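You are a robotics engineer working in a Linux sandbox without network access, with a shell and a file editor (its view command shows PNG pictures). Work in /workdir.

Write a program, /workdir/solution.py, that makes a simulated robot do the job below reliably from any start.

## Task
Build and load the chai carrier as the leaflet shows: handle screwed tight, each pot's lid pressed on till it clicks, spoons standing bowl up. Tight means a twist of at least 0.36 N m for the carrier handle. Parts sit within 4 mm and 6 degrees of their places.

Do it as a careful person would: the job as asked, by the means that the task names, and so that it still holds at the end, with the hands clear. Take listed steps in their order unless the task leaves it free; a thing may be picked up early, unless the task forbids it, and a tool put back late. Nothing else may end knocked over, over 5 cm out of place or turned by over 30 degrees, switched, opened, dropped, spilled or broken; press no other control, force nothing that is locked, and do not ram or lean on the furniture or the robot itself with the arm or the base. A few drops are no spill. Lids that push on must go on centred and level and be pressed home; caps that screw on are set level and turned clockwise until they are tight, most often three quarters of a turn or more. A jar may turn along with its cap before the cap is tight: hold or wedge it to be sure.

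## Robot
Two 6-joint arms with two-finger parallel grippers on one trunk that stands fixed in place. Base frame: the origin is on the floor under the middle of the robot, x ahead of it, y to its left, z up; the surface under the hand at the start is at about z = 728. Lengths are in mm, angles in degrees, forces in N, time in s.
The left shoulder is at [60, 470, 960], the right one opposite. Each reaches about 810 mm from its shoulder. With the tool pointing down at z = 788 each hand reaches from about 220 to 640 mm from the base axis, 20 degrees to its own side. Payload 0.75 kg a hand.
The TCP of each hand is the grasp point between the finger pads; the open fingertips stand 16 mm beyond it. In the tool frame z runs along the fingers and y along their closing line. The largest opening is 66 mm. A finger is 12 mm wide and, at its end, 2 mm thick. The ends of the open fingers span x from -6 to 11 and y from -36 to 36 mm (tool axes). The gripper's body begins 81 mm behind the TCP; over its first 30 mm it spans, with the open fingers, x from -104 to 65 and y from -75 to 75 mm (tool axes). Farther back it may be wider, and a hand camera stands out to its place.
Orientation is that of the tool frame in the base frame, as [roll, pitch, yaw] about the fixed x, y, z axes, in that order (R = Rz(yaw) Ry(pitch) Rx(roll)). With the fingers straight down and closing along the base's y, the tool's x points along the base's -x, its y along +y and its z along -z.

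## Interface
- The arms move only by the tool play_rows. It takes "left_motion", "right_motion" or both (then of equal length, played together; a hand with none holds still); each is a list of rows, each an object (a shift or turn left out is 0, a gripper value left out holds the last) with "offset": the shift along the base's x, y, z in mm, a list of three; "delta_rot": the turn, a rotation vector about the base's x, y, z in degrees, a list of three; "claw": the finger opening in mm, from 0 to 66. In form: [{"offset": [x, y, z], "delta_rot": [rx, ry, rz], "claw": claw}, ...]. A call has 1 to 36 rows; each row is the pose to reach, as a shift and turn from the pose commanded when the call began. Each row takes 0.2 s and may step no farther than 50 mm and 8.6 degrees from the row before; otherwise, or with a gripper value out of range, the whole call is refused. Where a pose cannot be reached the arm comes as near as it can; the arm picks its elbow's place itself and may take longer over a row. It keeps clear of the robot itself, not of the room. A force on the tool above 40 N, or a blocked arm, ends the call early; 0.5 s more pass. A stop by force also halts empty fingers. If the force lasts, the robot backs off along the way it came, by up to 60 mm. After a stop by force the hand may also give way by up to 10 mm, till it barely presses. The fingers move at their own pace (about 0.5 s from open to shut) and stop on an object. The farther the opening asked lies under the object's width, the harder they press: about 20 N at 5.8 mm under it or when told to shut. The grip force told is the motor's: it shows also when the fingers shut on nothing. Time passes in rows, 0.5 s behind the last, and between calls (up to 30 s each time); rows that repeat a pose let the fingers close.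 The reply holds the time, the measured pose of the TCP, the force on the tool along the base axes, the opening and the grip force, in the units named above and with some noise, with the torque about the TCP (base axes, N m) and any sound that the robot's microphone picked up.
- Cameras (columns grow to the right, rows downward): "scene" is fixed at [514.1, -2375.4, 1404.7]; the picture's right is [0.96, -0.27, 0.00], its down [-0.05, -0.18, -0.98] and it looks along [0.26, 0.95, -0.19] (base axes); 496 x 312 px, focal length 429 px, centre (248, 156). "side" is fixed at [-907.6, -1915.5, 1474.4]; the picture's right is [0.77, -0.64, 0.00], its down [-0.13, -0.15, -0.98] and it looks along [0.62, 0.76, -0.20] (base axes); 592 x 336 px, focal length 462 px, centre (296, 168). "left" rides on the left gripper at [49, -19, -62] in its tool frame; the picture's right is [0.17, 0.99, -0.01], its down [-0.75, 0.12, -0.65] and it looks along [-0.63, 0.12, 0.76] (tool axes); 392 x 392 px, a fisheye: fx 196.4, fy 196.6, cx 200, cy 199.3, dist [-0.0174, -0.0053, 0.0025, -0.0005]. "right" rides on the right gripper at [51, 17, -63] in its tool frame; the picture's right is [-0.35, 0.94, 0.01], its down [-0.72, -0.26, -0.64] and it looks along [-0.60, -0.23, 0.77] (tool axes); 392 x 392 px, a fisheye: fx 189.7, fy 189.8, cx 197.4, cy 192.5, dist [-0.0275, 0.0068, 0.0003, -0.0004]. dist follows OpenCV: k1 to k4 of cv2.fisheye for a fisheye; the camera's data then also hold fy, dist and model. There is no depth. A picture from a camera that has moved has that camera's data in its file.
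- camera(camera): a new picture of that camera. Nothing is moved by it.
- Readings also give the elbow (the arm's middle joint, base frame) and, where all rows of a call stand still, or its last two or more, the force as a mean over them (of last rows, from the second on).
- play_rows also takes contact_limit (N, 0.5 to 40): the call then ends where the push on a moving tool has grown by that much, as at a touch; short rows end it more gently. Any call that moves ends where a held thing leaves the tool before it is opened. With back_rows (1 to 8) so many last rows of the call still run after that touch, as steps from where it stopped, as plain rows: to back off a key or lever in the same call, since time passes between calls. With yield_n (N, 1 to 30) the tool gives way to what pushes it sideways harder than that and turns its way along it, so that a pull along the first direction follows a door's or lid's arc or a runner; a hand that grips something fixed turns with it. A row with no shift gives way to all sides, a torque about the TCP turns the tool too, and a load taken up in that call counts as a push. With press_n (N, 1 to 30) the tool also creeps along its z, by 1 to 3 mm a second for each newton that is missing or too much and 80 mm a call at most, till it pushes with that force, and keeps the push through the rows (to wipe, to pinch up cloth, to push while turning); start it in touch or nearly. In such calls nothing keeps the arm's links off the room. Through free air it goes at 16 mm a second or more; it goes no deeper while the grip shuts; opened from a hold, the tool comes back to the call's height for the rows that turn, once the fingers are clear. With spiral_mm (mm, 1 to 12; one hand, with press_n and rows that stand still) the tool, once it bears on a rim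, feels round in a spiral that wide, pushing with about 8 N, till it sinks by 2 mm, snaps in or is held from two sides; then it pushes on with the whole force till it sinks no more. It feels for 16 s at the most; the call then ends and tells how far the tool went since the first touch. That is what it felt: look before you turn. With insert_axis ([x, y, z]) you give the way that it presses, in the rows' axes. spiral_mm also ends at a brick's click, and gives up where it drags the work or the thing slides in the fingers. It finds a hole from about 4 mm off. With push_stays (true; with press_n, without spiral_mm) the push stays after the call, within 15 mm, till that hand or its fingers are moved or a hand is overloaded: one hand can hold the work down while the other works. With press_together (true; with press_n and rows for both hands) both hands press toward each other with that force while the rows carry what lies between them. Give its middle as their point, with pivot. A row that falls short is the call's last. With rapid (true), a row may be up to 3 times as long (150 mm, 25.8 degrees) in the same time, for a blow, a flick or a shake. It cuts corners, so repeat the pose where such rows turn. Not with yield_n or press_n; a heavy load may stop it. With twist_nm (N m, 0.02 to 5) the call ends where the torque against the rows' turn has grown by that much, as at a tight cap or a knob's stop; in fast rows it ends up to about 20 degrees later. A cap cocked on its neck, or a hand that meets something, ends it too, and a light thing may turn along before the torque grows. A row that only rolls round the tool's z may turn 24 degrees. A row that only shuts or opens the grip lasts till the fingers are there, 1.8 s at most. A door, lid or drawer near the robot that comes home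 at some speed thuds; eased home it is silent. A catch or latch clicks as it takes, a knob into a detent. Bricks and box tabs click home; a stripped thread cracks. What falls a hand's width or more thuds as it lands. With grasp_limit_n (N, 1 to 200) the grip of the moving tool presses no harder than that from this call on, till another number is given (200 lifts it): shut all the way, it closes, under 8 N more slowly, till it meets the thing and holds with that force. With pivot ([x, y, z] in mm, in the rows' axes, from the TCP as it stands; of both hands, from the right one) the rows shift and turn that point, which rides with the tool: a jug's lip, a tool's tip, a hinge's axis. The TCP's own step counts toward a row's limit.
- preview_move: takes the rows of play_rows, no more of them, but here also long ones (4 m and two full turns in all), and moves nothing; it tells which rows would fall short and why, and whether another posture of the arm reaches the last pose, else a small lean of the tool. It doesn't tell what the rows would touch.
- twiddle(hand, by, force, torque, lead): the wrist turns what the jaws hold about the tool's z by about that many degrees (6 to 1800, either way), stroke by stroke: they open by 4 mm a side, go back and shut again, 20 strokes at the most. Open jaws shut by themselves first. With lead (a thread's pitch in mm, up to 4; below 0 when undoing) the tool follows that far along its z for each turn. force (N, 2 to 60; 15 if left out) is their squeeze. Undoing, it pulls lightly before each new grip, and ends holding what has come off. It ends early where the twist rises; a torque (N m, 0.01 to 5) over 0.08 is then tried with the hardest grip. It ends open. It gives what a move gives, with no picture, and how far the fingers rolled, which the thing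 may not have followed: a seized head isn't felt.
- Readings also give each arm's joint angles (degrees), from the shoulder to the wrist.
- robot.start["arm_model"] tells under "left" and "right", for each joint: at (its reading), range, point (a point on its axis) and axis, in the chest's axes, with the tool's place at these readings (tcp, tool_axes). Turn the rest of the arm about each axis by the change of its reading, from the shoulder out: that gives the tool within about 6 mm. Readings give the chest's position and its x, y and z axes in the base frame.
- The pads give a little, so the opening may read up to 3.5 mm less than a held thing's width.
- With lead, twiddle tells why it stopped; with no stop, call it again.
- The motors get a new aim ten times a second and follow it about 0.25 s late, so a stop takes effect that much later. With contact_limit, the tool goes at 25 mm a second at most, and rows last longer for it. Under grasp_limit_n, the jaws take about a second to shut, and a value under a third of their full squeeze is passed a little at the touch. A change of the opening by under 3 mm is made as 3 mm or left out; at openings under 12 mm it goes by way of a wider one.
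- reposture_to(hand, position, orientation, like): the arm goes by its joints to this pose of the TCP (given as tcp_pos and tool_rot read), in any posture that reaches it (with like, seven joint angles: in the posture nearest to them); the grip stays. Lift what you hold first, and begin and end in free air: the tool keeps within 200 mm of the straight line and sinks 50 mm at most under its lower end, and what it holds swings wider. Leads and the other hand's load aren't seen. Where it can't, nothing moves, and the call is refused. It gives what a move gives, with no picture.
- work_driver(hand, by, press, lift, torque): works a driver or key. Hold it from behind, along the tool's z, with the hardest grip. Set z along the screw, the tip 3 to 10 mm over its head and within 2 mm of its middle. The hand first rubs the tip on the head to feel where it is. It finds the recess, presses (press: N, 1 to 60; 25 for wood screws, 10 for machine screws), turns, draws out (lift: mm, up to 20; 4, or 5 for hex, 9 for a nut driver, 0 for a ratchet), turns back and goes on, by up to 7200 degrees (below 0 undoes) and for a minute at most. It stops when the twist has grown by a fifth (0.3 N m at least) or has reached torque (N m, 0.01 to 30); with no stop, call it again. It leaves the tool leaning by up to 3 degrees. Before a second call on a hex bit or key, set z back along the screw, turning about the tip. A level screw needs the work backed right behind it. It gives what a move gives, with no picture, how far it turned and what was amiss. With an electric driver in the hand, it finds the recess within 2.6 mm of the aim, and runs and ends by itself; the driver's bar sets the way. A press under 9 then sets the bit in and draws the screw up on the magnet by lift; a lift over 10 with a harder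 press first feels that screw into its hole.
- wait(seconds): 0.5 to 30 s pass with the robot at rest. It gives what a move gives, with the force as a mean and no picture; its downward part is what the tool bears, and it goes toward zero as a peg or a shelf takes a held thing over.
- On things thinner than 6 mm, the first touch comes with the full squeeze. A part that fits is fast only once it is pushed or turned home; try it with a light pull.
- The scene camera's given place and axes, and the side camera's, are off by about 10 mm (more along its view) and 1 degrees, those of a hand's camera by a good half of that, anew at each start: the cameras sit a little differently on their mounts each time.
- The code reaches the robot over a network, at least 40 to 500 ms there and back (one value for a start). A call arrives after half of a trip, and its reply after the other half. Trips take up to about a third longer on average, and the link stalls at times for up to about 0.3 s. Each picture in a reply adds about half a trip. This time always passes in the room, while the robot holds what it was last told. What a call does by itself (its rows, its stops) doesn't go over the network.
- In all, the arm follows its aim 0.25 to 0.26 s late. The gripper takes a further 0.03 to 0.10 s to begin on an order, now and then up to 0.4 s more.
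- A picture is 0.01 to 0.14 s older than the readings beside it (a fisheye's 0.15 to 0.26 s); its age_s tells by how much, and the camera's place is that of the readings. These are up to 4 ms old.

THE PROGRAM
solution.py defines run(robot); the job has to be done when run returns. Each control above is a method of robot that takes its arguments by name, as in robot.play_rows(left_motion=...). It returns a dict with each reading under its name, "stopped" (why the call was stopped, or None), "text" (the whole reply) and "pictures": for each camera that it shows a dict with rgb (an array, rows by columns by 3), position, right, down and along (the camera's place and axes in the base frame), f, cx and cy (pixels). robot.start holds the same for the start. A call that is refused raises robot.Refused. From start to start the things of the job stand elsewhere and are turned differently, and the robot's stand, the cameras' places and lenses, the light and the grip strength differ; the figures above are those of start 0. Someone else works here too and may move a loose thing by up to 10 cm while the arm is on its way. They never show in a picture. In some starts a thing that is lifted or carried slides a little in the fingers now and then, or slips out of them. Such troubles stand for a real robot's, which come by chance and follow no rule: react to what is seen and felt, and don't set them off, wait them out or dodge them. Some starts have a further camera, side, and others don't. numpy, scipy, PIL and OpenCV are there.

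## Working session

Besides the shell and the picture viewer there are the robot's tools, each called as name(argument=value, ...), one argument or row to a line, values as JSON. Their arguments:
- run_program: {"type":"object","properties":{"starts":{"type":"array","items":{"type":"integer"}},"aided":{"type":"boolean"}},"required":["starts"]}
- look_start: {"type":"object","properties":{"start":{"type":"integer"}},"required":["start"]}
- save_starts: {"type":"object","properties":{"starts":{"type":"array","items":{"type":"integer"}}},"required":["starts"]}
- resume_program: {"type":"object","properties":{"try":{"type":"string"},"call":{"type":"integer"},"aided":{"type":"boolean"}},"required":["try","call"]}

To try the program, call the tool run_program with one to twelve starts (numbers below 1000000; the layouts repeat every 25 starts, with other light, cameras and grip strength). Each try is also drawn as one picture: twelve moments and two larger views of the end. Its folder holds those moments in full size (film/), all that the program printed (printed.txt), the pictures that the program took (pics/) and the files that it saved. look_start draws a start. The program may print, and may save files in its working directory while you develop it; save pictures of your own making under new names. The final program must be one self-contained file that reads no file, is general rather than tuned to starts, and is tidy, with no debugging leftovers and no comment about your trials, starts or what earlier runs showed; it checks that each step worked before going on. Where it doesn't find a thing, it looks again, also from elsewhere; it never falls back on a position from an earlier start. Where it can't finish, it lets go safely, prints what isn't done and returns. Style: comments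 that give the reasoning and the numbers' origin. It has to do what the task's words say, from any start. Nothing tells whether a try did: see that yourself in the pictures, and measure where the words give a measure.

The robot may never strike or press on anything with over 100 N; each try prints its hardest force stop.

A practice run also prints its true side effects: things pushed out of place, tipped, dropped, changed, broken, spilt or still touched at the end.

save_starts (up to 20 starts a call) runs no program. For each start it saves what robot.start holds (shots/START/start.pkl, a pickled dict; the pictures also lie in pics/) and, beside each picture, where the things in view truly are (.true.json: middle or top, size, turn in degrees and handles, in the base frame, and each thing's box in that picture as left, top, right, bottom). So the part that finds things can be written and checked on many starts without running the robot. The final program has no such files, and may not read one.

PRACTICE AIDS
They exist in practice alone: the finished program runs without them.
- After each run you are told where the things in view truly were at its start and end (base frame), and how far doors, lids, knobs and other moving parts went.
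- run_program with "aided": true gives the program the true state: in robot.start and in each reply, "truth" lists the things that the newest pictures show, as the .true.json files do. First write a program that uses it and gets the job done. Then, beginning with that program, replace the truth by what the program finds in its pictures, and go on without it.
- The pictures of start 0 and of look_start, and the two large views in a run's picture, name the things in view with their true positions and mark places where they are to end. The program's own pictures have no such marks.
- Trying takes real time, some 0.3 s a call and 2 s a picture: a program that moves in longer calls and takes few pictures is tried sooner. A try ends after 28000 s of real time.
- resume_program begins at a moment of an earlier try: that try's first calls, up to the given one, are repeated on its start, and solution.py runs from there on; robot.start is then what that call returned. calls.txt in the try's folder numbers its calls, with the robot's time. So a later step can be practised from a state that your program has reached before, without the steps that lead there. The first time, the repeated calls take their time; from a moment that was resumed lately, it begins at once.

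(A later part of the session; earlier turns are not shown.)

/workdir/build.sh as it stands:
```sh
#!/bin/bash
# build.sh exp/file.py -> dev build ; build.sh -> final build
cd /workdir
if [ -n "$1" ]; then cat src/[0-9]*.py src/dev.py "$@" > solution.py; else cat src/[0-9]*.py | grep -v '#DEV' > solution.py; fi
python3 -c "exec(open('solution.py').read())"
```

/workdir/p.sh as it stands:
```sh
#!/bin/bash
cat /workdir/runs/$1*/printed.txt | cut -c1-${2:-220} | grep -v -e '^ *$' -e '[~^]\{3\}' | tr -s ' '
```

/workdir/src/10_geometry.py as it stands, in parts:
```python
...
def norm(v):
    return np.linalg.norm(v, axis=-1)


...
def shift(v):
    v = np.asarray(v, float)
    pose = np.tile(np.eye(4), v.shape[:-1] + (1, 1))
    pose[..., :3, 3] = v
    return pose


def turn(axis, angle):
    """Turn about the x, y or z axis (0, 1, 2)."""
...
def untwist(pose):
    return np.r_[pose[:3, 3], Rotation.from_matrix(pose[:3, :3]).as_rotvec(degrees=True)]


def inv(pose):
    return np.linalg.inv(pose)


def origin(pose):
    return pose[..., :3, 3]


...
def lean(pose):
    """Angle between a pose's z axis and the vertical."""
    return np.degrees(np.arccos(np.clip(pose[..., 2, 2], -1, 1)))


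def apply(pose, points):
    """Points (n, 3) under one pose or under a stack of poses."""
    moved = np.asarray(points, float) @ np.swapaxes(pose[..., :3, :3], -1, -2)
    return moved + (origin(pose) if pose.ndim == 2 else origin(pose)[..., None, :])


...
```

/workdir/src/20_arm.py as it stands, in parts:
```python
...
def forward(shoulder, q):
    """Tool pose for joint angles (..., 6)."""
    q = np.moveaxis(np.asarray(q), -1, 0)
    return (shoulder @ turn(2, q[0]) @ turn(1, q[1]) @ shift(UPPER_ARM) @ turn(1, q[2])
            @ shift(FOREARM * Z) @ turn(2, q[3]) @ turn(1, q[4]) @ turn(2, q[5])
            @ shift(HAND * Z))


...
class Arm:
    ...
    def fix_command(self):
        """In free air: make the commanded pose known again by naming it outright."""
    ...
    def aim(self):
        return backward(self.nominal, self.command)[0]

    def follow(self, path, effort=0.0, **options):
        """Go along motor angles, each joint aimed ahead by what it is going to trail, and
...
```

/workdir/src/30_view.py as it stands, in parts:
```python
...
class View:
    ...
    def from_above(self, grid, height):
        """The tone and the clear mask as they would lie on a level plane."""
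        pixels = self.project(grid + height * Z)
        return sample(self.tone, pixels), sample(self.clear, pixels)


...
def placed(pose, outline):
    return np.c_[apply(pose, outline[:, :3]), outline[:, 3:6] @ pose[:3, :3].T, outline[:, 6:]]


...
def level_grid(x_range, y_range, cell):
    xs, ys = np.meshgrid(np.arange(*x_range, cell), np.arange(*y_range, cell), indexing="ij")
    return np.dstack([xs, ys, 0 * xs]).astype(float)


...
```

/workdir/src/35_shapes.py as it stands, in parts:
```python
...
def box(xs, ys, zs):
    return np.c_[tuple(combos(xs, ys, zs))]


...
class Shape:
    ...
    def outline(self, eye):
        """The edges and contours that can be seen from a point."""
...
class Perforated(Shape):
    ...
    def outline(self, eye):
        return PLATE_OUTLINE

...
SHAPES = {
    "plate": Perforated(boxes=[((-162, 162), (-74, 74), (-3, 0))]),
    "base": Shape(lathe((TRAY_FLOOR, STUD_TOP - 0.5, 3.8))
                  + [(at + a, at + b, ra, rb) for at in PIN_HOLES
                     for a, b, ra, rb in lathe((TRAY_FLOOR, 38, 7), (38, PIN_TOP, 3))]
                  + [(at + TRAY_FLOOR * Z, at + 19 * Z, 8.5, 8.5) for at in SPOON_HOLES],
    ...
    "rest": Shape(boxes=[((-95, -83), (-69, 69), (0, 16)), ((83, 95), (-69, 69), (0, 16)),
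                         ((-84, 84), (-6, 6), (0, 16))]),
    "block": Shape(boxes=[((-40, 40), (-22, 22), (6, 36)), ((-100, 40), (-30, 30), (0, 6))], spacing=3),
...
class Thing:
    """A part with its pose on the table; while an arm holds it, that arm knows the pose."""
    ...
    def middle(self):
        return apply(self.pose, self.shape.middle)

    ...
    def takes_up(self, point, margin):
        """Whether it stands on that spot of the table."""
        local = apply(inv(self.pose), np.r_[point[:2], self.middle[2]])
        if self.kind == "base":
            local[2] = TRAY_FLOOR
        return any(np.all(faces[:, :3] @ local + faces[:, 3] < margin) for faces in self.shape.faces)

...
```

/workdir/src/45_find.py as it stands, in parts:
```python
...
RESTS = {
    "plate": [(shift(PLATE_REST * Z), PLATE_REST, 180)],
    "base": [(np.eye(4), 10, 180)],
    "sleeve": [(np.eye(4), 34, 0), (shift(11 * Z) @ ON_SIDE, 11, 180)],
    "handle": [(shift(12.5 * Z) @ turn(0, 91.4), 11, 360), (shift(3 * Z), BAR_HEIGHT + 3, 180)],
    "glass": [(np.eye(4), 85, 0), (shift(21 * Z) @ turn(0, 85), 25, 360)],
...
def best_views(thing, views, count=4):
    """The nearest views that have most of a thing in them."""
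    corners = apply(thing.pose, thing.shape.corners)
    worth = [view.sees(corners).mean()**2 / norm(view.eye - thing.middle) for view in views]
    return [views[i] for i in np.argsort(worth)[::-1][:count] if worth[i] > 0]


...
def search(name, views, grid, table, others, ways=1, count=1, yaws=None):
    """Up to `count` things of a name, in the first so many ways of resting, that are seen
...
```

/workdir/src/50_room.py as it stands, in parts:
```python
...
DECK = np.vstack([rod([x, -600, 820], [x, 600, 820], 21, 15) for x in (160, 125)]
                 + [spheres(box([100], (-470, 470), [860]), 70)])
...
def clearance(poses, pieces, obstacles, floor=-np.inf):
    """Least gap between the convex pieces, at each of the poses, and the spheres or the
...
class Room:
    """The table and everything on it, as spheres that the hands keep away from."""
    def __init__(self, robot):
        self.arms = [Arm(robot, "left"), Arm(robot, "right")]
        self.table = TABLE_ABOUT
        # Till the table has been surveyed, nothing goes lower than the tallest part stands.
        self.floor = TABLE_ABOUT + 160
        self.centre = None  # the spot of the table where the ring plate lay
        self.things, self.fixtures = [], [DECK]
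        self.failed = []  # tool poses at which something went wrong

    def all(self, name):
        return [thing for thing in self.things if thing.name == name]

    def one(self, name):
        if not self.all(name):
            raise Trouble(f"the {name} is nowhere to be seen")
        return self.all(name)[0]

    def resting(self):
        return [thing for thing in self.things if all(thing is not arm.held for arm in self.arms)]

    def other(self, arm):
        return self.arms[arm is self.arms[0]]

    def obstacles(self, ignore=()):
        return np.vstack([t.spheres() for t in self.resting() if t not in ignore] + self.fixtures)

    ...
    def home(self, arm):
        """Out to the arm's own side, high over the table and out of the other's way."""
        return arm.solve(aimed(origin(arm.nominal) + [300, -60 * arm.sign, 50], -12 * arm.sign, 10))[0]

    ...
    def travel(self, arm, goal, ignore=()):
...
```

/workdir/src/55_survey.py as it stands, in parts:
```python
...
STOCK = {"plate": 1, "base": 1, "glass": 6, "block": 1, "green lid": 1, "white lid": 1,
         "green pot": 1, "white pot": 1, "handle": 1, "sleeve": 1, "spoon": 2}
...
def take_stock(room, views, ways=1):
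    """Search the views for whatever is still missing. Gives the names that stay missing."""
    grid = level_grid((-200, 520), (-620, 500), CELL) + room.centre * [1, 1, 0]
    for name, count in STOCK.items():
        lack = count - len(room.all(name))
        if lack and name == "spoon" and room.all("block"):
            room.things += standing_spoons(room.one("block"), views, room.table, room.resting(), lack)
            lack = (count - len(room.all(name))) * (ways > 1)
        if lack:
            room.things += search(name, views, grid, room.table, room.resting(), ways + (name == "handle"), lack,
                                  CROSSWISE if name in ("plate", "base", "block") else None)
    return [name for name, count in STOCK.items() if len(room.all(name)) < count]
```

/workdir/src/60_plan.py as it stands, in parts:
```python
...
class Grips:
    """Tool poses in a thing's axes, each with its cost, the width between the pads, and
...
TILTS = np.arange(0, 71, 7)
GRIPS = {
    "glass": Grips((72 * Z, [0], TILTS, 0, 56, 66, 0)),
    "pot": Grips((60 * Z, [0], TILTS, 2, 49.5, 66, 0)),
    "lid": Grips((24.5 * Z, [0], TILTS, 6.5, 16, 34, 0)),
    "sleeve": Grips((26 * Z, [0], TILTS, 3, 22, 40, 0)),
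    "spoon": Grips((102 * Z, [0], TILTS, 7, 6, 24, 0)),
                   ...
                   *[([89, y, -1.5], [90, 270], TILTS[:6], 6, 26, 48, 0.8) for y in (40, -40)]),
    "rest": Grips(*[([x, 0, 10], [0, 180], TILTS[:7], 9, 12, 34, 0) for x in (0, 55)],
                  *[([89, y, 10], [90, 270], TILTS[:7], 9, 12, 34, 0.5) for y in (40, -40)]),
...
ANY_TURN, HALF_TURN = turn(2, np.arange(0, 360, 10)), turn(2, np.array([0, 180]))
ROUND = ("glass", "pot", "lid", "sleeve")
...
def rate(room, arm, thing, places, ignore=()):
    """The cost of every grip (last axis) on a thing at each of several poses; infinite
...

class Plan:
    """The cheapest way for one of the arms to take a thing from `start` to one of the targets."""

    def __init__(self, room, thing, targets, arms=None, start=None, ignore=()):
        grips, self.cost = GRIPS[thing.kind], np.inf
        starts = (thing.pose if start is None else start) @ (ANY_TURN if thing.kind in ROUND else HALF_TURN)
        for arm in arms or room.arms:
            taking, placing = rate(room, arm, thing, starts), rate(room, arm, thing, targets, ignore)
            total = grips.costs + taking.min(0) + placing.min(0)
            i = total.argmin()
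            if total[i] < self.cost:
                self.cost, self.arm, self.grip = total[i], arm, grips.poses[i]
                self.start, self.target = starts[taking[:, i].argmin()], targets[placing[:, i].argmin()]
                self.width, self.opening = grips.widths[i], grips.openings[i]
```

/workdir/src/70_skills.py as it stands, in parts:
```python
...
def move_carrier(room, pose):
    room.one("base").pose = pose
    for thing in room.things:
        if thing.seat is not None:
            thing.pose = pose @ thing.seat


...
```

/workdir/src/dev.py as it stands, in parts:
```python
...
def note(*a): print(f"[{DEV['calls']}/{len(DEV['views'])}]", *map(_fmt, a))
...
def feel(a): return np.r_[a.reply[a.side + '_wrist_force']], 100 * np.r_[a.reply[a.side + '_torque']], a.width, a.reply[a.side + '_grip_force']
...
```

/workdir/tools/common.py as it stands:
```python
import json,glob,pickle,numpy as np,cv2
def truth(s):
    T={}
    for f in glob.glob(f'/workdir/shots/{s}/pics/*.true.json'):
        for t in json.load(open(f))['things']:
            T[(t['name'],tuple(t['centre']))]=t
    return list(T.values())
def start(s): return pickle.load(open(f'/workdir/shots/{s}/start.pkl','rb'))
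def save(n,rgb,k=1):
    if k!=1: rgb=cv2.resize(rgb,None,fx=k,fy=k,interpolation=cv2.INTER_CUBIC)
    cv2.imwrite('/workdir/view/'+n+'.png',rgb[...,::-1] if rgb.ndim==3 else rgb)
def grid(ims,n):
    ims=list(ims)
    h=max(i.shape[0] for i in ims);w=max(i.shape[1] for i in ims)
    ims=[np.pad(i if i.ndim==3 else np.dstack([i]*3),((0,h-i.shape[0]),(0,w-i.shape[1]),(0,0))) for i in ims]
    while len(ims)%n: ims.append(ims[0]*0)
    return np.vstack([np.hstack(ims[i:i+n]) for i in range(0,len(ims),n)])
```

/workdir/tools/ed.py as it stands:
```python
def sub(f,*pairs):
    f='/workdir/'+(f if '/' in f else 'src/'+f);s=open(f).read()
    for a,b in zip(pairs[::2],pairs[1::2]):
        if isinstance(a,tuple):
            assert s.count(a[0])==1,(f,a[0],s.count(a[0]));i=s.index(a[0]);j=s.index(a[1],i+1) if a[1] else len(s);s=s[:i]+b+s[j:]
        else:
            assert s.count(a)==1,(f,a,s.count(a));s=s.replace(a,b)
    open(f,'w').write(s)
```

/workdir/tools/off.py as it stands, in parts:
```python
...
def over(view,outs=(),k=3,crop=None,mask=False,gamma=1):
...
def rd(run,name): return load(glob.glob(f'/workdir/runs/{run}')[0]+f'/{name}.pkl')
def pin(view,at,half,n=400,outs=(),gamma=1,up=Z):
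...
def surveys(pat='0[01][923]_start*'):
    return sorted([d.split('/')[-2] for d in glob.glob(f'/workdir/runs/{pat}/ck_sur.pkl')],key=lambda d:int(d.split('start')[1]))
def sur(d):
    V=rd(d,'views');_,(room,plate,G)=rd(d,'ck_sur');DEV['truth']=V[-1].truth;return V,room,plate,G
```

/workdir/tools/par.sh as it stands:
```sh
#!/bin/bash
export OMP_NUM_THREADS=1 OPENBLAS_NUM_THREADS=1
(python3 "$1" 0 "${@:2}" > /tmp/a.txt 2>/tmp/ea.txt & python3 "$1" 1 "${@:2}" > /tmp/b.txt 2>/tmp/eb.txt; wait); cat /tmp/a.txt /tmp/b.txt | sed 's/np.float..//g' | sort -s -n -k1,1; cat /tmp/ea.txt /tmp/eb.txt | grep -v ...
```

View /workdir/view/a.png

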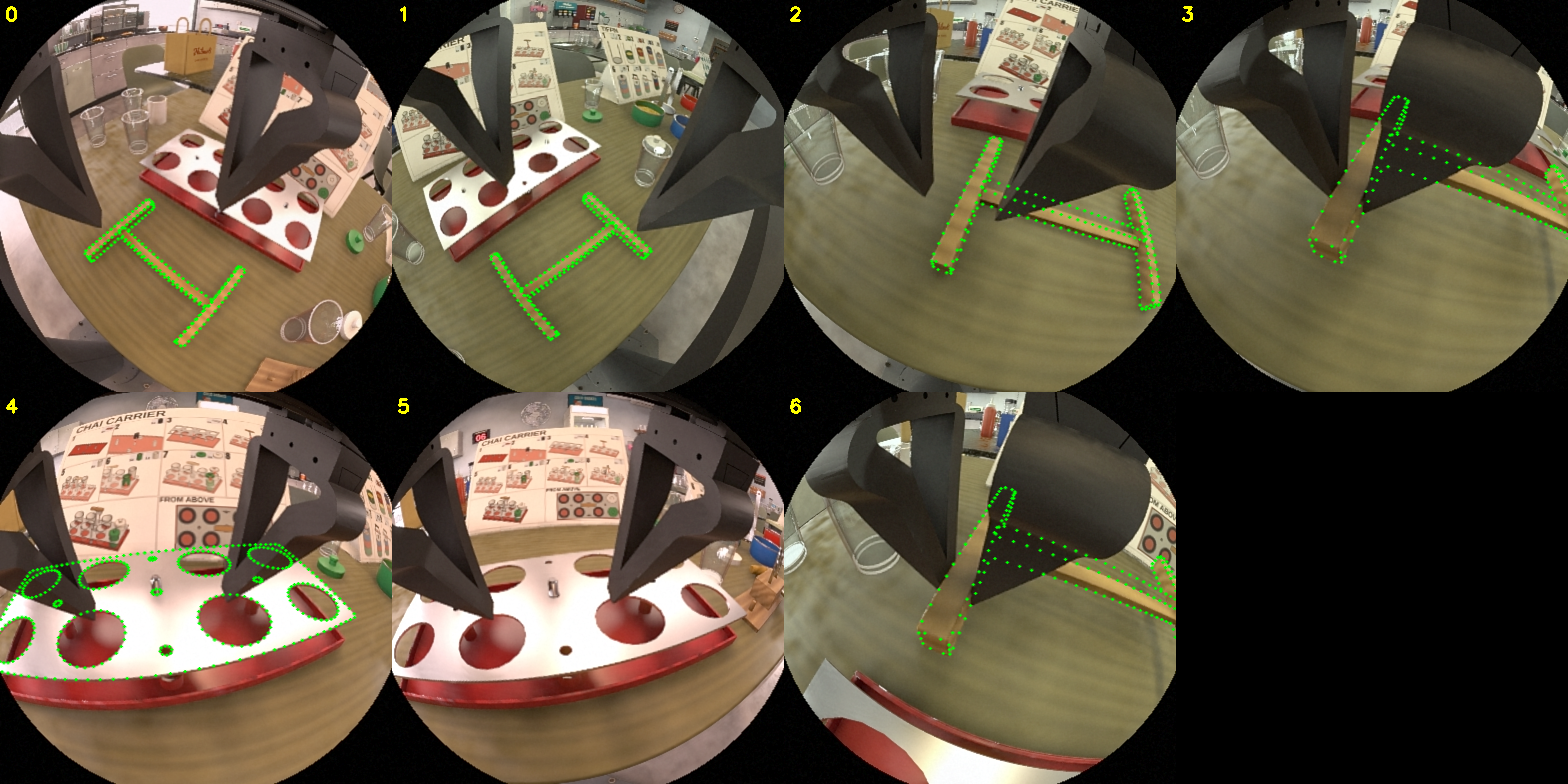

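```bash
cd /workdir/tools && cat > t19.py <<'E'
from off import *
ims=[]
for d in surveys()[:12]:
    V,room,plate,G=sur(d);g=level_grid((120,860),(-700,560),2.5);tot=0;w=1e-6
    for v in V:
        tone,clear=v.from_above(g,origin(plate)[2]-19);way=v.eye-g-(origin(plate)[2]-19)*Z;k=(clear*(way[...,2]/norm(way))**10*(200/norm(way))**4)[...,None]
        tot=tot+k*(np.exp(tone)-60);w=w+k
    im=np.uint8(np.clip(tot/w,0,255))[::-1,::-1].copy()
    for x in (200,300): im[int((860-x)/2.5),::4]=(255,255,0)
    ims.append(cv2.putText(im,d.split('start')[1],(5,20),0,.6,(255,255,0),2))
save('a',grid(ims,3))
E
python3 t19.py
```

```text
(no output)
```

View /workdir/view/a.png

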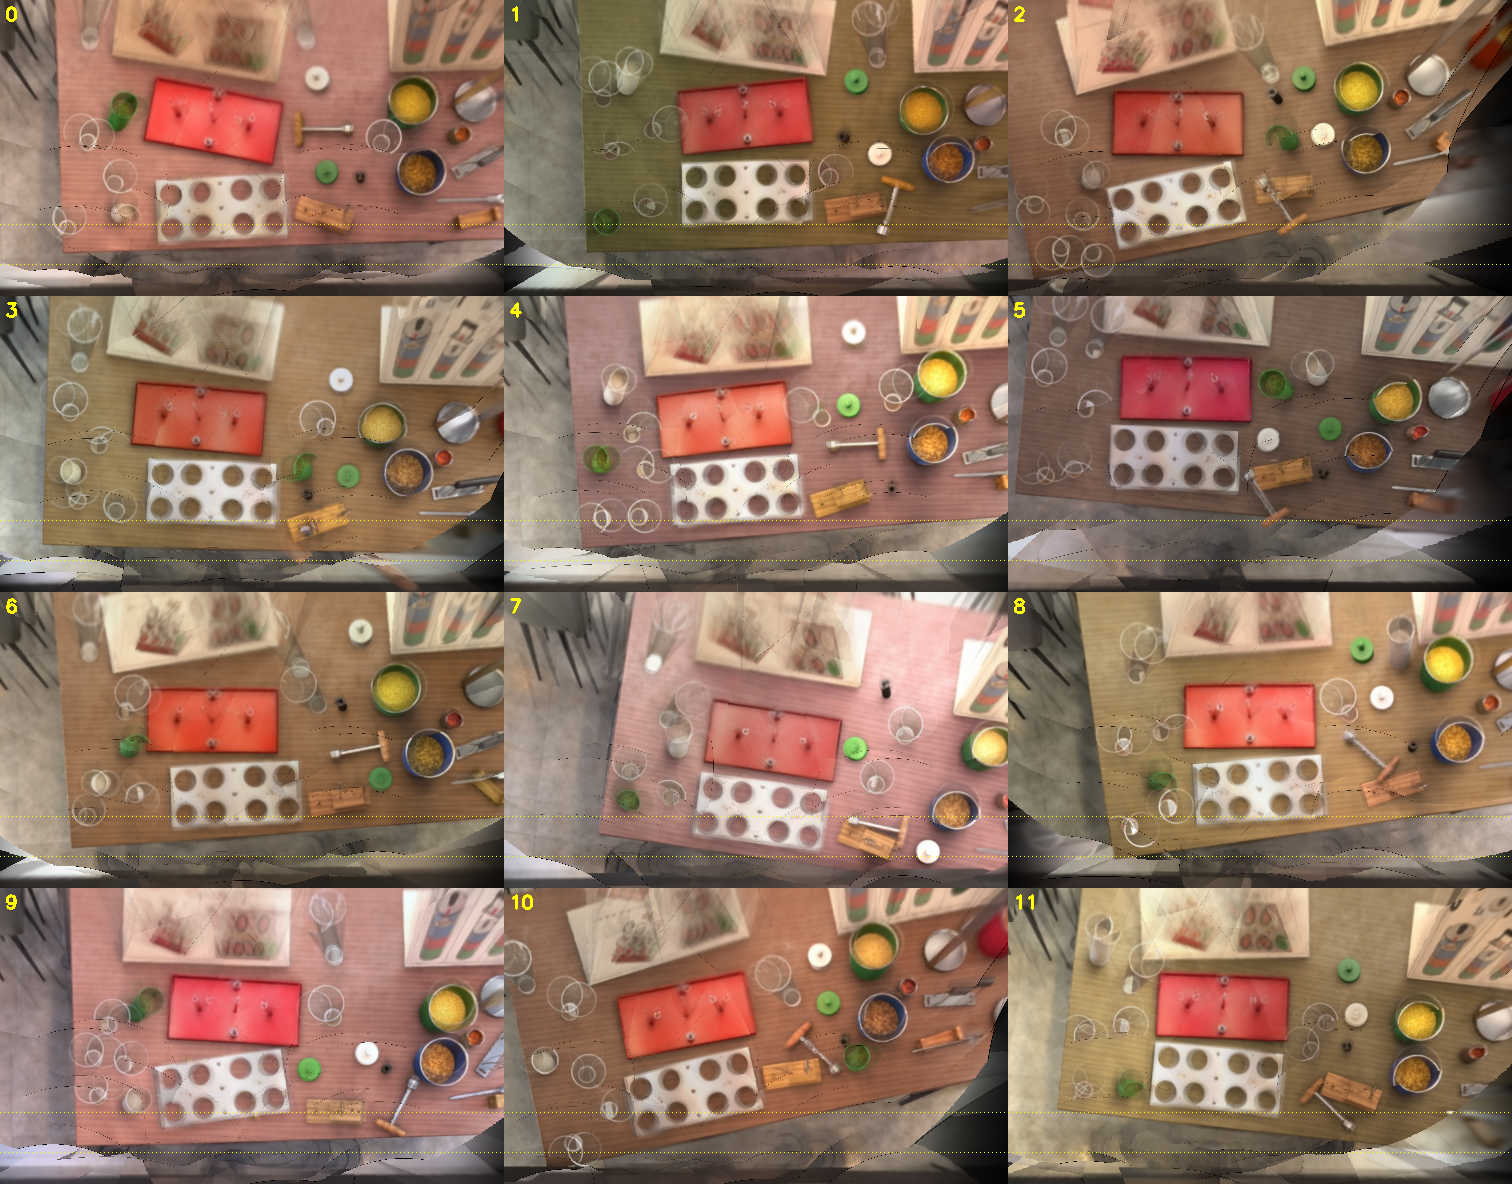

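```bash
cd /workdir/tools && cat > e.py <<'E'
from ed import sub
sub('35_shapes.py','((-84, 84), (-6, 6), (0, 16))]','((-84, 84), (-6, 6), (0, 6))]')
sub('60_plan.py',
('    "rest": Grips(','}\n'),'''    "rest": Grips(*[([89, y, 10], [90, 270], TILTS[:8], 9, 12, 34, abs(y) / 100) for y in (45, 24, -24, -45)]),
''',
('class Plan:',None),'''def free_spots(room, thing):
    """Poses in which a thing can be put down for a while, well apart from everything else.
    Only the ground between the parts as first seen is known to be bare table."""
    pose, _, period = RESTS[thing.kind][0]
    pose = shift(-apply(pose, thing.shape.middle) * [1, 1, 0]) @ pose
    grid = level_grid((-100, 330), (-480, 400), 16).reshape(-1, 3) + room.centre
    others, found = [other for other in room.resting() if other is not thing], []
    grid = grid[[not any(other.takes_up(spot, 5) for other in others) for spot in grid]]
    for yaw in np.arange(0, period or 1, 30):
        poses = shift(grid) @ turn(2, yaw) @ pose
        beyond = apply(poses, thing.shape.corners)[..., :2] @ room.ground[:, :2].T + room.ground[:, 2]
        gap = np.minimum(clearance(poses, thing.shape.pieces, room.obstacles([thing])), 20 - beyond.max((1, 2)))
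        while gap.max() > 10:
            found.append(poses[gap.argmax()])
            gap[norm(grid - grid[gap.argmax()]) < (90 if period else 45)] = 0
    if thing.kind == "sleeve":  # small enough to stand between the holes of the ring plate
        found += list(room.one("plate").pose @ shift(box([0], (29, -29), [0])))
    return np.reshape(found, (-1, 4, 4))


class Plan:
    """The cheapest way for one of the arms to take a thing to one of the targets. Where no
    single grip serves well, it leads to a spot where another grip or arm can take over."""
    EXTRA_MOVE = 2.5

    def __init__(self, room, thing, targets, arms=None, ignore=(), relay=False):
        grips, arms = GRIPS[thing.kind], arms or room.arms
        alike = ANY_TURN if thing.kind in ROUND else HALF_TURN

        def costs(places, ignore=()):  # by place, then by arm and grip
            rates = [rate(room, arm, thing, places.reshape(-1, 4, 4), ignore) + grips.costs / 2 for arm in arms]
            return np.hstack(rates).reshape(*places.shape[:-2], -1)

        starts = thing.pose @ alike
        taking, placing = costs(starts), costs(targets, ignore)
        self.cost, self.final = (taking.min(0) + placing.min(0)).min(), True
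        if relay and self.cost > 2 * self.EXTRA_MOVE and taking.min() < np.inf:
            spots = free_spots(room, thing)[:, None] @ alike[::2 if thing.kind in ROUND else 1]
            if len(spots):
                passing = np.array([costs(spot) for spot in spots])
                best = passing.min(1)
                onward = (best + placing.min(0)).min(1) + self.EXTRA_MOVE
                onward = np.minimum(onward, ((best[:, None] + best).min(2) + onward).min(1) + self.EXTRA_MOVE)
                total = (best + taking.min(0)).min(1) + onward
                if total.min() < self.cost:
                    self.cost, self.final = total.min(), False
                    targets, placing = spots[total.argmin()], passing[total.argmin()]
        choice = (taking.min(0) + placing.min(0)).argmin()
        self.start, self.target = starts[taking[:, choice].argmin()], targets[placing[:, choice].argmin()]
        side, i = divmod(choice, len(grips.poses))
        self.arm, self.grip, self.width, self.opening = arms[side], grips.poses[i], grips.widths[i], grips.openings[i]


''')
sub('55_survey.py','''    return [name for name, count in STOCK.items()''','''    if room.ground is None:
        room.ground = ConvexHull(np.vstack([apply(thing.pose, thing.shape.corners)[:, :2]
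                                            for thing in room.things if thing.name in STOCK])).equations
    return [name for name, count in STOCK.items()''')
sub('50_room.py','''        self.things, self.fixtures''','''        self.ground = None  # the sides of the patch of table that the parts stood on
        self.things, self.fixtures''')
E
python3 e.py; cat > t18.py <<'E'
from off import *
def show(p): return '--' if p.cost==np.inf else f"{p.arm.side[0]}{180-lean(p.target@p.grip):.0f}:{p.cost:.1f}"
sel=eval(sys.argv[2]) if len(sys.argv)>2 else range(25)
for d in [surveys()[i] for i in sel][int(sys.argv[1])::2]:
    room=rd(d,'room');room.failed=[];room.floor=room.table;out=[];t0=time.time();room.fixtures.append(DECK)
    for t in room.things: t.shape=SHAPES[t.kind]
    room.ground=ConvexHull(np.vstack([apply(t.pose,t.shape.corners)[:,:2] for t in room.things if t.name in STOCK])).equations
    base,plate=room.one('base'),room.one('plate');P0=plate.pose;B0=base.pose
    rest=Thing('rest',shift(-19*Z)@P0)
    def do(t,seat,turns=ANY_TURN):
        s=''
        for k in range(4):
            p=Plan(room,t,base.pose@shift(seat)@turns,relay=t.kind not in('plate','spoon'));s+='>'+show(p);t.pose=p.target
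            if p.final or p.cost==np.inf: break
        t.pose=base.pose@shift(seat);t.seat=shift(seat)
        if k or p.cost>3.5: out.append(t.kind[:2]+s)
    if room.all('sleeve'): do(room.one('sleeve'),4*Z)
    do(plate,41*Z,HALF_TURN)
    room.things.append(rest);move_carrier(room,rest.pose);rest.pose=B0@shift(-60*X)
    do(room.one('handle'),41*Z);room.one('handle').pose=room.one('handle').pose@turn(2,np.random.rand()*180)
    gl=sorted(room.all('glass'),key=lambda t:t.middle[1]);
    for t,h in zip(gl,[(50,40),(50,-40),(-50,40),(-50,-40),(-128,40),(-128,-40)]): do(t,[*h,4])
    for n,y in(('white',40),('green',-40)): do(room.one(n+' pot'),[128,y,4])
    for n,y in(('white',40),('green',-40)): do(room.one(n+' lid'),[128,y,66])
    for t,y in zip(room.all('spoon'),(58,-58)): do(t,[0,y,6])
    print(d.split('start')[1],round(time.time()-t0),*out,flush=True)
E
time ./par.sh t18.py
```

```text
0 6 sl>r49:5.0 ha>r56:4.5 gl>-- gl>l49:4.0 po>l28:5.0>r7:0.8
1 7 po>l21:6.5>r28:1.6 po>l21:6.6>r28:1.7
2 7 sl>r28:5.7>l21:1.2 ha>r56:5.1 sp>--
3 7 sl>r14:4.9>l21:1.5 po>l35:5.2>r14:1.0
4 7 po>-- po>-- li>--
5 4 sl>r14:5.2>l28:1.9 ha>r56:4.3 sp>r49:3.6
6 7 po>l42:5.4>r21:1.0 po>l42:5.5>r21:1.1
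7 8 ha>-- po>l14:4.3>r14:0.9 po>l21:4.4>r14:1.0
8 8 ha>r14:10.1>r49:2.8 po>l0:4.2>r28:1.5
9 10 ha>r0:11.2>r56:3.3 po>l21:5.2>r21:1.4 po>l21:5.1>r21:1.5
10 5 sl>r14:4.9>l14:1.1 ha>-- sp>--
11 5 sl>r0:5.2>l35:2.1
12 9 sl>r0:5.2>l35:2.2 ha>r77:5.0 gl>l7:4.6>r42:1.9
13 5 sl>r0:5.7>l42:2.8 ha>--
14 13 sl>-- ha>r0:13.4>r70:4.4 po>l7:4.9>r42:2.4 po>l0:5.2>r21:1.8
15 6 po>l7:5.6>r28:2.1
16 5 sl>r7:4.4>l21:1.3 ha>--
17 9 sl>r0:4.9>l28:1.7 ha>r0:11.5>r49:3.0 po>--
18 5 ha>r56:3.7 po>l0:3.9>r21:1.2
19 5 sl>r0:4.2>l28:1.4 ha>r63:4.6 sp>--
20 4 ha>r56:4.2 po>l28:4.7>r21:1.1
21 2 ha>-- gl>--
22 5 ha>r56:3.7 po>l0:4.2>r28:1.6
23 7 ha>-- po>l21:4.4>r21:1.2 po>l7:4.3>r21:1.3
24 5 ha>r56:4.1 po>l14:5.6>r35:2.1
real	1m24.807s
user	2m32.345s
sys	0m6.710s
```

```bash
cd /workdir/tools && cat > e.py <<'E'
from ed import sub
sub('tools/t18.py',"""s+='>'+show(p);t.pose=p.target
""","""s+='>'+show(p)
            if p.cost==np.inf:
                al=ANY_TURN if t.kind in ROUND else HALF_TURN
                tk=lambda ig=(): min(rate(room,a,t,t.pose@al,ig).min() for a in room.arms)
                s+=f"(at {t.middle[:2].round()} take {tk():.1f} place {min(rate(room,a,t,base.pose@shift(seat)@turns).min() for a in room.arms):.1f} spots {len(free_spots(room,t))}"
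                if tk()==np.inf: s+=' w/o '+str([(o.name,round(tk([o]),1)) for o in room.things if norm(o.middle-t.middle)<260 and tk([o])<np.inf])+f' all {tk(room.things):.1f}'
                s+=')'
            t.pose=p.target
""","if k or p.cost>3.5","if p.cost>eval(sys.argv[3])")
E
python3 e.py; ./par.sh t18.py "[0,2,4,7,10,13,14,16,17,19,21,23]" 50
cat > t19.py <<'E'
from off import *
ims=[]
for d in [surveys()[i] for i in (7,10,13,16,21,23,2,5)]:
    V,_,plate,G=sur(d);room=rd(d,'room');h=room.one('handle')
    v=best_views(h,V[20:])[0]
    ims.append(cv2.putText(pin(v,h.middle,110,380,[placed(h.pose,h.shape.outline(apply(inv(h.pose),v.eye)))],.8,up=X+Z),d.split('start')[1],(5,20),0,.6,(255,255,0),2))
save('a',grid(ims,4))
E
python3 t19.py
```

```text
0 6 gl>--(at [ 756. -208.] take inf place 0.7 spots 41 w/o [] all inf)
2 8 sp>--(at [ 393. -182.] take 0.0 place 0.2 spots 157)
4 7 po>--(at [610. 285.] take 0.1 place 0.3 spots 46) li>--(at [ 757. -318.] take inf place 0.4 spots 48 w/o [] all inf)
7 11 ha>--(at [ 271. -377.] take inf place 0.0 spots 76 w/o [] all 1.0)
10 8 ha>--(at [ 447. -225.] take inf place 0.0 spots 84 w/o [('spoon', (1.5)), ('spoon', (1.0))] all 0.9) sp>--(at [ 400. -213.] take 0.3 place 0.2 spots 194)
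13 7 ha>--(at [ 327. -256.] take inf place 0.0 spots 49 w/o [('spoon', (1.1)), ('spoon', (0.7))] all 0.7)
14 13 sl>--(at [ 648. -404.] take 0.5 place inf spots 51)
16 7 ha>--(at [ 398. -281.] take inf place 0.0 spots 69 w/o [('spoon', (0.7))] all 0.7)
17 11 po>--(at [603. 355.] take 0.1 place 0.3 spots 51)
19 5
21 5 ha>--(at [ 436. -381.] take inf place 0.0 spots 84 w/o [] all inf) gl>--(at [777. 143.] take inf place 0.3 spots 43 w/o [] all inf)
23 10 ha>--(at [ 283. -350.] take inf place 0.0 spots 53 w/o [] all inf)
```

View /workdir/view/a.png

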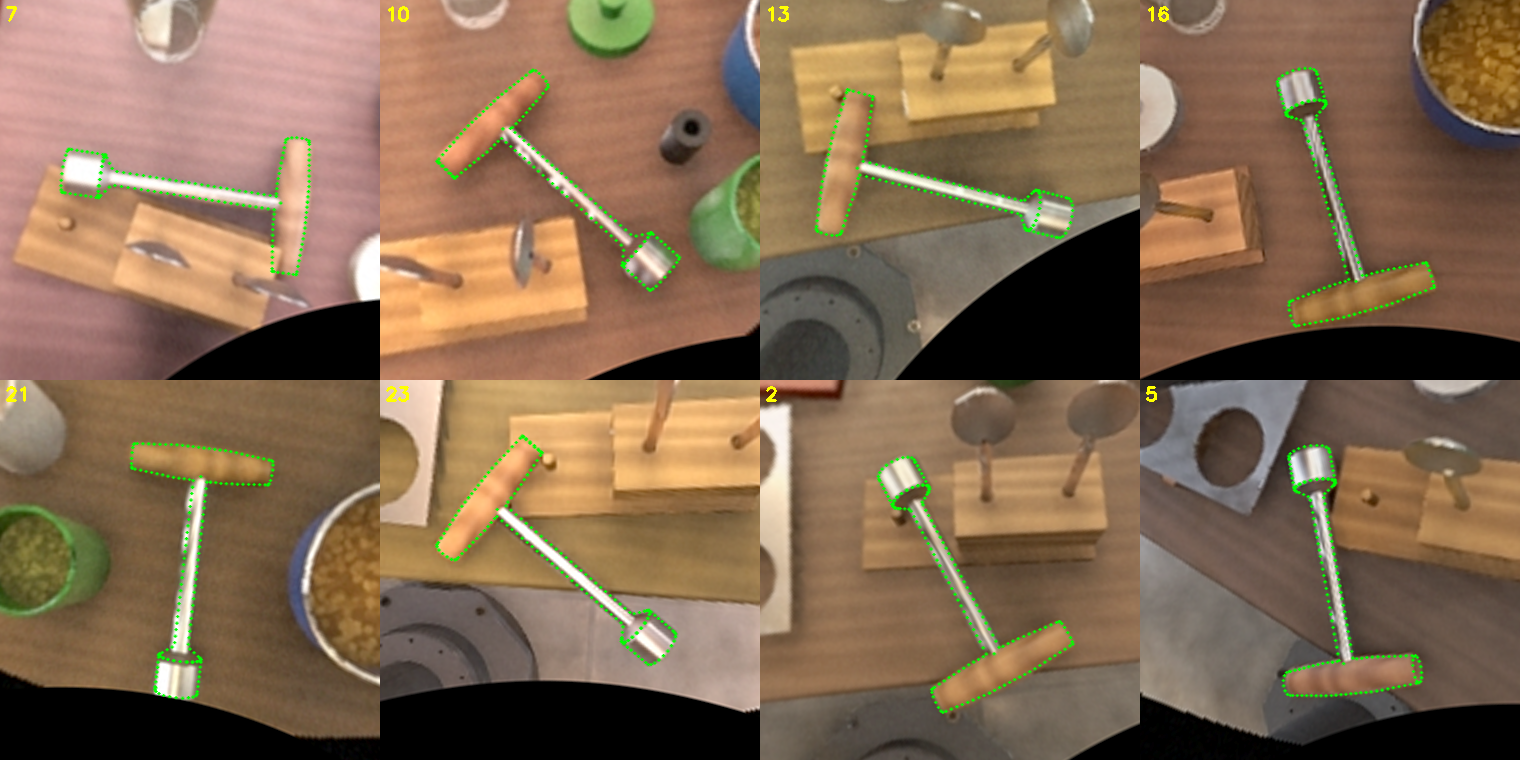

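```bash
cd /workdir/tools && cat > t20.py <<'E'
from off import *
s=start(0);m=s['arm_model']['left'];print(m['range'],m['at'])
for i in range(25):
    out=[]
    for t in truth(i):
        c=np.array(t['centre']);d=min(norm(c[:2]-[60,y]) for y in(470,-470))
        if d>680 and 'base' not in t['name']: out.append((t['name'].split()[-1],c[:2].tolist(),int(d)))
    print(i,out)
for i in (21,23,7,13,2,5):
    room=rd(surveys()[i],'room');h=room.one('handle');print(i,apply(h.pose,[[0,0,10],[40,0,132],[-40,0,132]])[:,2]-room.table,[a.zeros for a in room.arms])
E
python3 t20.py; grep -h "robot says" /workdir/runs/*/printed.txt | cut -c1-260 | sort | uniq | head -20; grep -h -i "range\|limit" /workdir/runs/00[3-8]*/printed.txt | cut -c1-250 | head
```

```text
[[-175.0, 175.0], [-104.0, 70.0], [0.0, 0.0], [2.0, 178.0], [-175.0, 175.0], [-105.0, 126.0], [-175.0, 175.0]] [52.8, 21.76, 0.0, 75.41, -0.04, 83.66, 52.74]
0 [('glass', [764.0, 327.0], 718), ('glass', [758.0, -216.0], 742)]
1 []
2 [('glass', [675.0, -96.0], 719)]
3 []
4 [('lid', [758.0, -325.0], 712)]
5 [('glass', [755.0, 438.0], 695)]
6 [('lid', [747.0, -351.0], 697)]
7 [('glass', [681.0, 184.0], 683)]
8 []
9 []
10 []
11 []
12 []
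13 [('glass', [754.0, 384.0], 699), ('lid', [694.0, -189.0], 693)]
14 []
15 []
16 []
17 []
18 [('lid', [734.0, -343.0], 685)]
19 [('glass', [731.0, 310.0], 689)]
20 []
21 [('glass', [773.0, 147.0], 782), ('glass', [723.0, 265.0], 693)]
22 []
23 []
24 [('glass', [735.0, -321.0], 691)]
21 [ 9.17 10.58  3.85] [array([-0.57,  0.22, -0.42,  0.28, -2.62, -0.19]), array([-0.1 , -0.1 , -0.33,  0.67, -0.44,  2.37])]
23 [-1.03  7.55 19.51] [array([-0.44, -0.07, -0.18, -0.01, -0.89,  1.84]), array([-0.39, -0.25,  0.67,  0.93,  0.66,  2.72])]
7 [18.9   9.76  9.84] [array([-0.25, -0.14, -0.06,  1.04,  2.11,  3.92]), array([ 0.54, -0.46,  0.44,  0.31, -0.68,  1.77])]
13 [11.86  9.49 19.72] [array([-0.94,  0.11, -0.09,  4.55,  1.05, -0.72]), array([ 0.89,  0.16,  0.01, -0.73, -1.8 , -0.38])]
2 [16.95 12.36  7.97] [array([ 0.37, -0.45,  0.27, -2.73, -0.45, -2.59]), array([-0.6 ,  0.21,  0.41,  1.66,  0.51,  0.26])]
5 [14.5  16.18  8.86] [array([ 0.15,  0.26, -0.52, -1.12,  1.42,  2.03]), array([ 1.13,  0.47, -0.74, -3.56,  0.7 ,  5.35])]
[1/0]    robot says {'head pan, tilt': [-11.0, 51.7]}
[10/3]    robot says {'head pan, tilt': [-11.0, 51.7]}
[100/34]    robot says {'head pan, tilt': [-11.0, 51.7]}
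[101/34]    robot says {'head pan, tilt': [-11.0, 51.7]}
[102/34]    robot says {'head pan, tilt': [-11.0, 51.7]}
[103/34]    robot says {'head pan, tilt': [-11.0, 51.7]}
[104/34]    robot says {'head pan, tilt': [-11.0, 51.7]}
[105/34]    robot says {'head pan, tilt': [-11.0, 51.7]}
[106/34]    robot says {'head pan, tilt': [-11.0, 51.7]}
[107/34]    robot says {'head pan, tilt': [-11.0, 51.7]}
[108/34]    robot says {'head pan, tilt': [-11.0, 51.7]}
[109/34]    robot says {'head pan, tilt': [-11.0, 51.7]}
[110/34]    robot says {'head pan, tilt': [-11.0, 51.7]}
[111/34]    robot says {'head pan, tilt': [-11.0, 51.7]}
[12/4]    robot says {'head pan, tilt': [-11.0, 51.7]}
[14/5]    robot says {'head pan, tilt': [-11.0, 51.7]}
[16/6]    robot says {'head pan, tilt': [-11.0, 51.7]}
[18/7]    robot says {'head pan, tilt': [-11.0, 51.7]}
[2/0]    robot says {'head pan, tilt': [-11.0, 51.7]}
[20/8]    robot says {'head pan, tilt': [-11.0, 51.7]}
```

```bash
cd /workdir && cat > exp/e8.py <<'E'
import re
def experiment(robot):
    room=Room(robot);L,R=room.arms;L.fix_command();room.travel(L,room.home(L))
    def ok(qs):
        rows=[{"offset": (origin(p)-origin(L.command)).tolist(),"delta_rot": untwist(p@inv(L.command))[3:].tolist()} for p in forward(L.nominal,qs)]
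        t=robot._r.preview_move(left_motion=rows)['text'];m=re.search(r'rows? (\d+)[^:(]*: ([^;]*)',t)
        print(qs[int(m[1])-1] if m else None,t[:260])
    q0=np.array([25,50,60,0,30,0.])
    for j,vals in ((1,np.arange(60,76,.5)),(4,np.arange(110,128,.6)),(3,np.arange(140,179,1.2)),(5,np.arange(140,179,1.2)),(2,np.arange(35,5,-1)),(4,np.arange(20,-10,-1))):
        qs=np.tile(q0,(len(vals),1));qs[:,j]=vals;ok(np.vstack([q0,(q0+qs[0])/2,qs]))
    L.follow(np.linspace(L.q,[25,55,42,0,14,0],20))
    for q1,q4 in ((64,14),(66,10),(68,8),(69,5),(70,2),(71,0),(72,-3),(73,-8),(68,-12)):
        q=np.array([25,q1,42,0,q4,0]);r=L.follow(np.linspace(L.q,q,4)[1:]);note(q,L.q,L.aim(),r,feel(L))
E
./build.sh exp/e8.py
```

```text
(no output)
```

run_program(
  starts=[21],
  aided=true,
)

```text
start 21: the program ran to its end; ended at 21 s after 19 calls; force stops 0; side effects: none; picture: runs/018_start21/film.png
truly, at the start (base frame, mm): carrier base middle [588.0, -49.0, 744.0], turned -100.0 degrees; spacer sleeve middle [285.0, -442.0, 733.0], turned 95.0 degrees; ring plate middle [395.0, -22.0, 734.0], turned 64.0 degrees; cutting glass middle [421.0, 232.0, 759.0], turned 120.0 degrees; cutting glass middle [348.0, 328.0, 759.0], turned -55.0 degrees; cutting glass middle [615.0, 165.0, 759.0], turned 84.0 degrees; cutting glass middle [490.0, 312.0, 759.0], turned -165.0 degrees; cutting glass middle [773.0, 147.0, 759.0], turned -82.0 degrees; cutting glass middle [723.0, 265.0, 759.0], turned -8.0 degrees; white sugar pot middle [509.0, -276.0, 751.0], turned -17.0 degrees; green fennel pot middle [432.0, -308.0, 751.0], turned 58.0 degrees; stirring spoon middle [308.0, -285.0, 782.0], turned -97.0 degrees; stirring spoon middle [301.0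, -327.0, 782.0], turned 22.0 degrees; carrier handle middle [431.0, -380.0, 728.0], turned 87.0 degrees; white pot lid middle [608.0, -308.0, 730.0], turned -35.0 degrees; green pot lid middle [647.0, -422.0, 730.0], turned 5.0 degrees
truly, at the end (base frame, mm): carrier base middle [588.0, -49.0, 744.0], turned -100.0 degrees; spacer sleeve middle [285.0, -442.0, 733.0], turned 95.0 degrees; ring plate middle [395.0, -22.0, 734.0], turned 64.0 degrees; cutting glass middle [421.0, 232.0, 759.0], turned 120.0 degrees; cutting glass middle [348.0, 328.0, 759.0], turned -55.0 degrees; cutting glass middle [615.0, 165.0, 759.0], turned 84.0 degrees; cutting glass middle [490.0, 312.0, 759.0], turned -165.0 degrees; cutting glass middle [773.0, 147.0, 759.0], turned -82.0 degrees; cutting glass middle [723.0, 265.0, 759.0], turned -8.0 degrees; white sugar pot middle [509.0, -276.0, 751.0], turned -17.0 degrees; green fennel pot middle [432.0, -308.0, 751.0], turned 58.0 degrees; stirring spoon middle [308.0, -285.0, 782.0], turned -97.0 degrees; stirring spoon middle [301.0, -327.0, 782.0], turned 22.0 degrees; carrier handle middle [431.0, -380.0, 728.0], turned 87.0 degrees; white pot lid middle [608.0, -308.0, 730.0], turned -35.0 degrees; green pot lid middle [647.0, -422.0, 730.0], turned 5.0 degrees
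```

```bash
cd /workdir && ./p.sh 018 330
```

```text
[25. 70.5 60. 0. 30. 0. ] left hand would fall short: row 24, 25, 26, 27, 28, 29, 30, 31, 32, 33, 34 (row 24: joint 2 at its end (1 is at the shoulder); short by 5.0 mm and 0.0 degrees; no clear posture reaches the last pose from here)
[ 25. 50. 60. 0. 127.4 0. ] left hand would fall short: row 32 (row 32: joint 5 at its end (1 is at the shoulder); short by 3.0 mm and 1.0 degrees; no clear posture reaches the last pose from here; it does with the tool turned by [-7.0, -3.0, 13.0] degrees about the base axes)
None every row is in reach
None every row is in reach
None every row is in reach
None every row is in reach
[5/0] [25 64 42 0 14 0] [25.1 63.9 42.3 -2.3 13.9 2.3] [24.9 63.6 42. -0.2 13.7 0.1] None (array([-3.3, -1.7, 4.2]), array([-2., 24., -2.]), 66.0, 0.1)
[6/0] [25 66 42 0 10 0] [25. 65.8 41.9 -1.7 10.6 1.8] [24.9 65.6 41.2 0.2 9.7 -0.2] None (array([-16. , -7.3, 4.3]), array([-17., 33., 0.]), 66.0, 0.1)
[7/0] [25 68 42 0 8 0] [25. 67.7 43. -0.9 7.4 1.1] [24.8 67.6 41.9 0.2 7.7 -0.2] None (array([4.8, 4.4, 2.8]), array([-19., 32., 0.]), 66.0, 0.0)
[8/0] [25 69 42 0 5 0] [25.1 69. 42. -2.4 5.1 2.7] [25.2 68.6 41.2 0.2 4.7 -0.1] None (array([-19.8, -11.8, 6.3]), array([-5., 26., -2.]), 66.0, 0.0)
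[9/0] [25 70 42 0 2 0] [25. 70. 42. -2.6 2.1 2.7] [24.9 69.5 41.2 0.2 1.7 -0.1] None (array([-17.4, -8.8, 5.9]), array([-18., 30., 2.]), 66.0, 0.0)
[10/0] [25 71 42 0 0 0] [ 25. 70.2 43.1 168. 0.4 -168.2] [ 24.9 70.5 42. -179.8 0.3 179.8] None (array([3. , 2.5, 4.4]), array([-18., 22., -1.]), 66.0, 0.0)
[11/0] robot says {'left hand out of reach, approached as far as the arm can': 'row 1 (row 1: joint 2 at its end (1 is at the shoulder); short by 4.0 mm and 1.0 degrees)'}
[11/0] [25 72 42 0 -3 0] [ 25. 70.2 43.1 168. 0.4 -168.2] [ 25. 68.4 42.7 168. 0.4 -168.2] row 1 (row 1: joint 2 at its end (1 is at the shoulder); short by 4.0 mm and 1.0 degrees) (array([3.8, 2.5, 4.1]), array([-13., 24., 1.]), 66.0, 0.1)
[12/0] robot says {'left hand out of reach, approached as far as the arm can': 'row 1 (row 1: joint 2 at its end (1 is at the shoulder); short by 28.0 mm and 4.0 degrees)'}
[12/0] [25 73 42 0 -8 0] [ 24.8 70.2 43.5 168.8 0.5 -168.7] [ 24.8 68.4 43.1 168.8 0.5 -168.7] row 1 (row 1: joint 2 at its end (1 is at the shoulder); short by 28.0 mm and 4.0 degrees) (array([3.4, 1.9, 3.6]), array([-4., 2., 1.]), 66.0, 0.0)
[13/0] robot says {'left hand out of reach, approached as far as the arm can': 'row 1 (row 1: joint 2 at its end (1 is at the shoulder); short by 29.0 mm and 4.0 degrees)'}
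[13/0] [ 25 68 42 0 -12 0] [ 24.8 70.2 43.9 175.8 0.5 -175.7] [ 24.8 68.3 43.5 175.8 0.5 -175.7] row 1 (row 1: joint 2 at its end (1 is at the shoulder); short by 29.0 mm and 4.0 degrees) (array([6.9, 3. , 1.2]), array([ 6., -4., -2.]), 66.0, 0.1)
real 13 cpu 0
```

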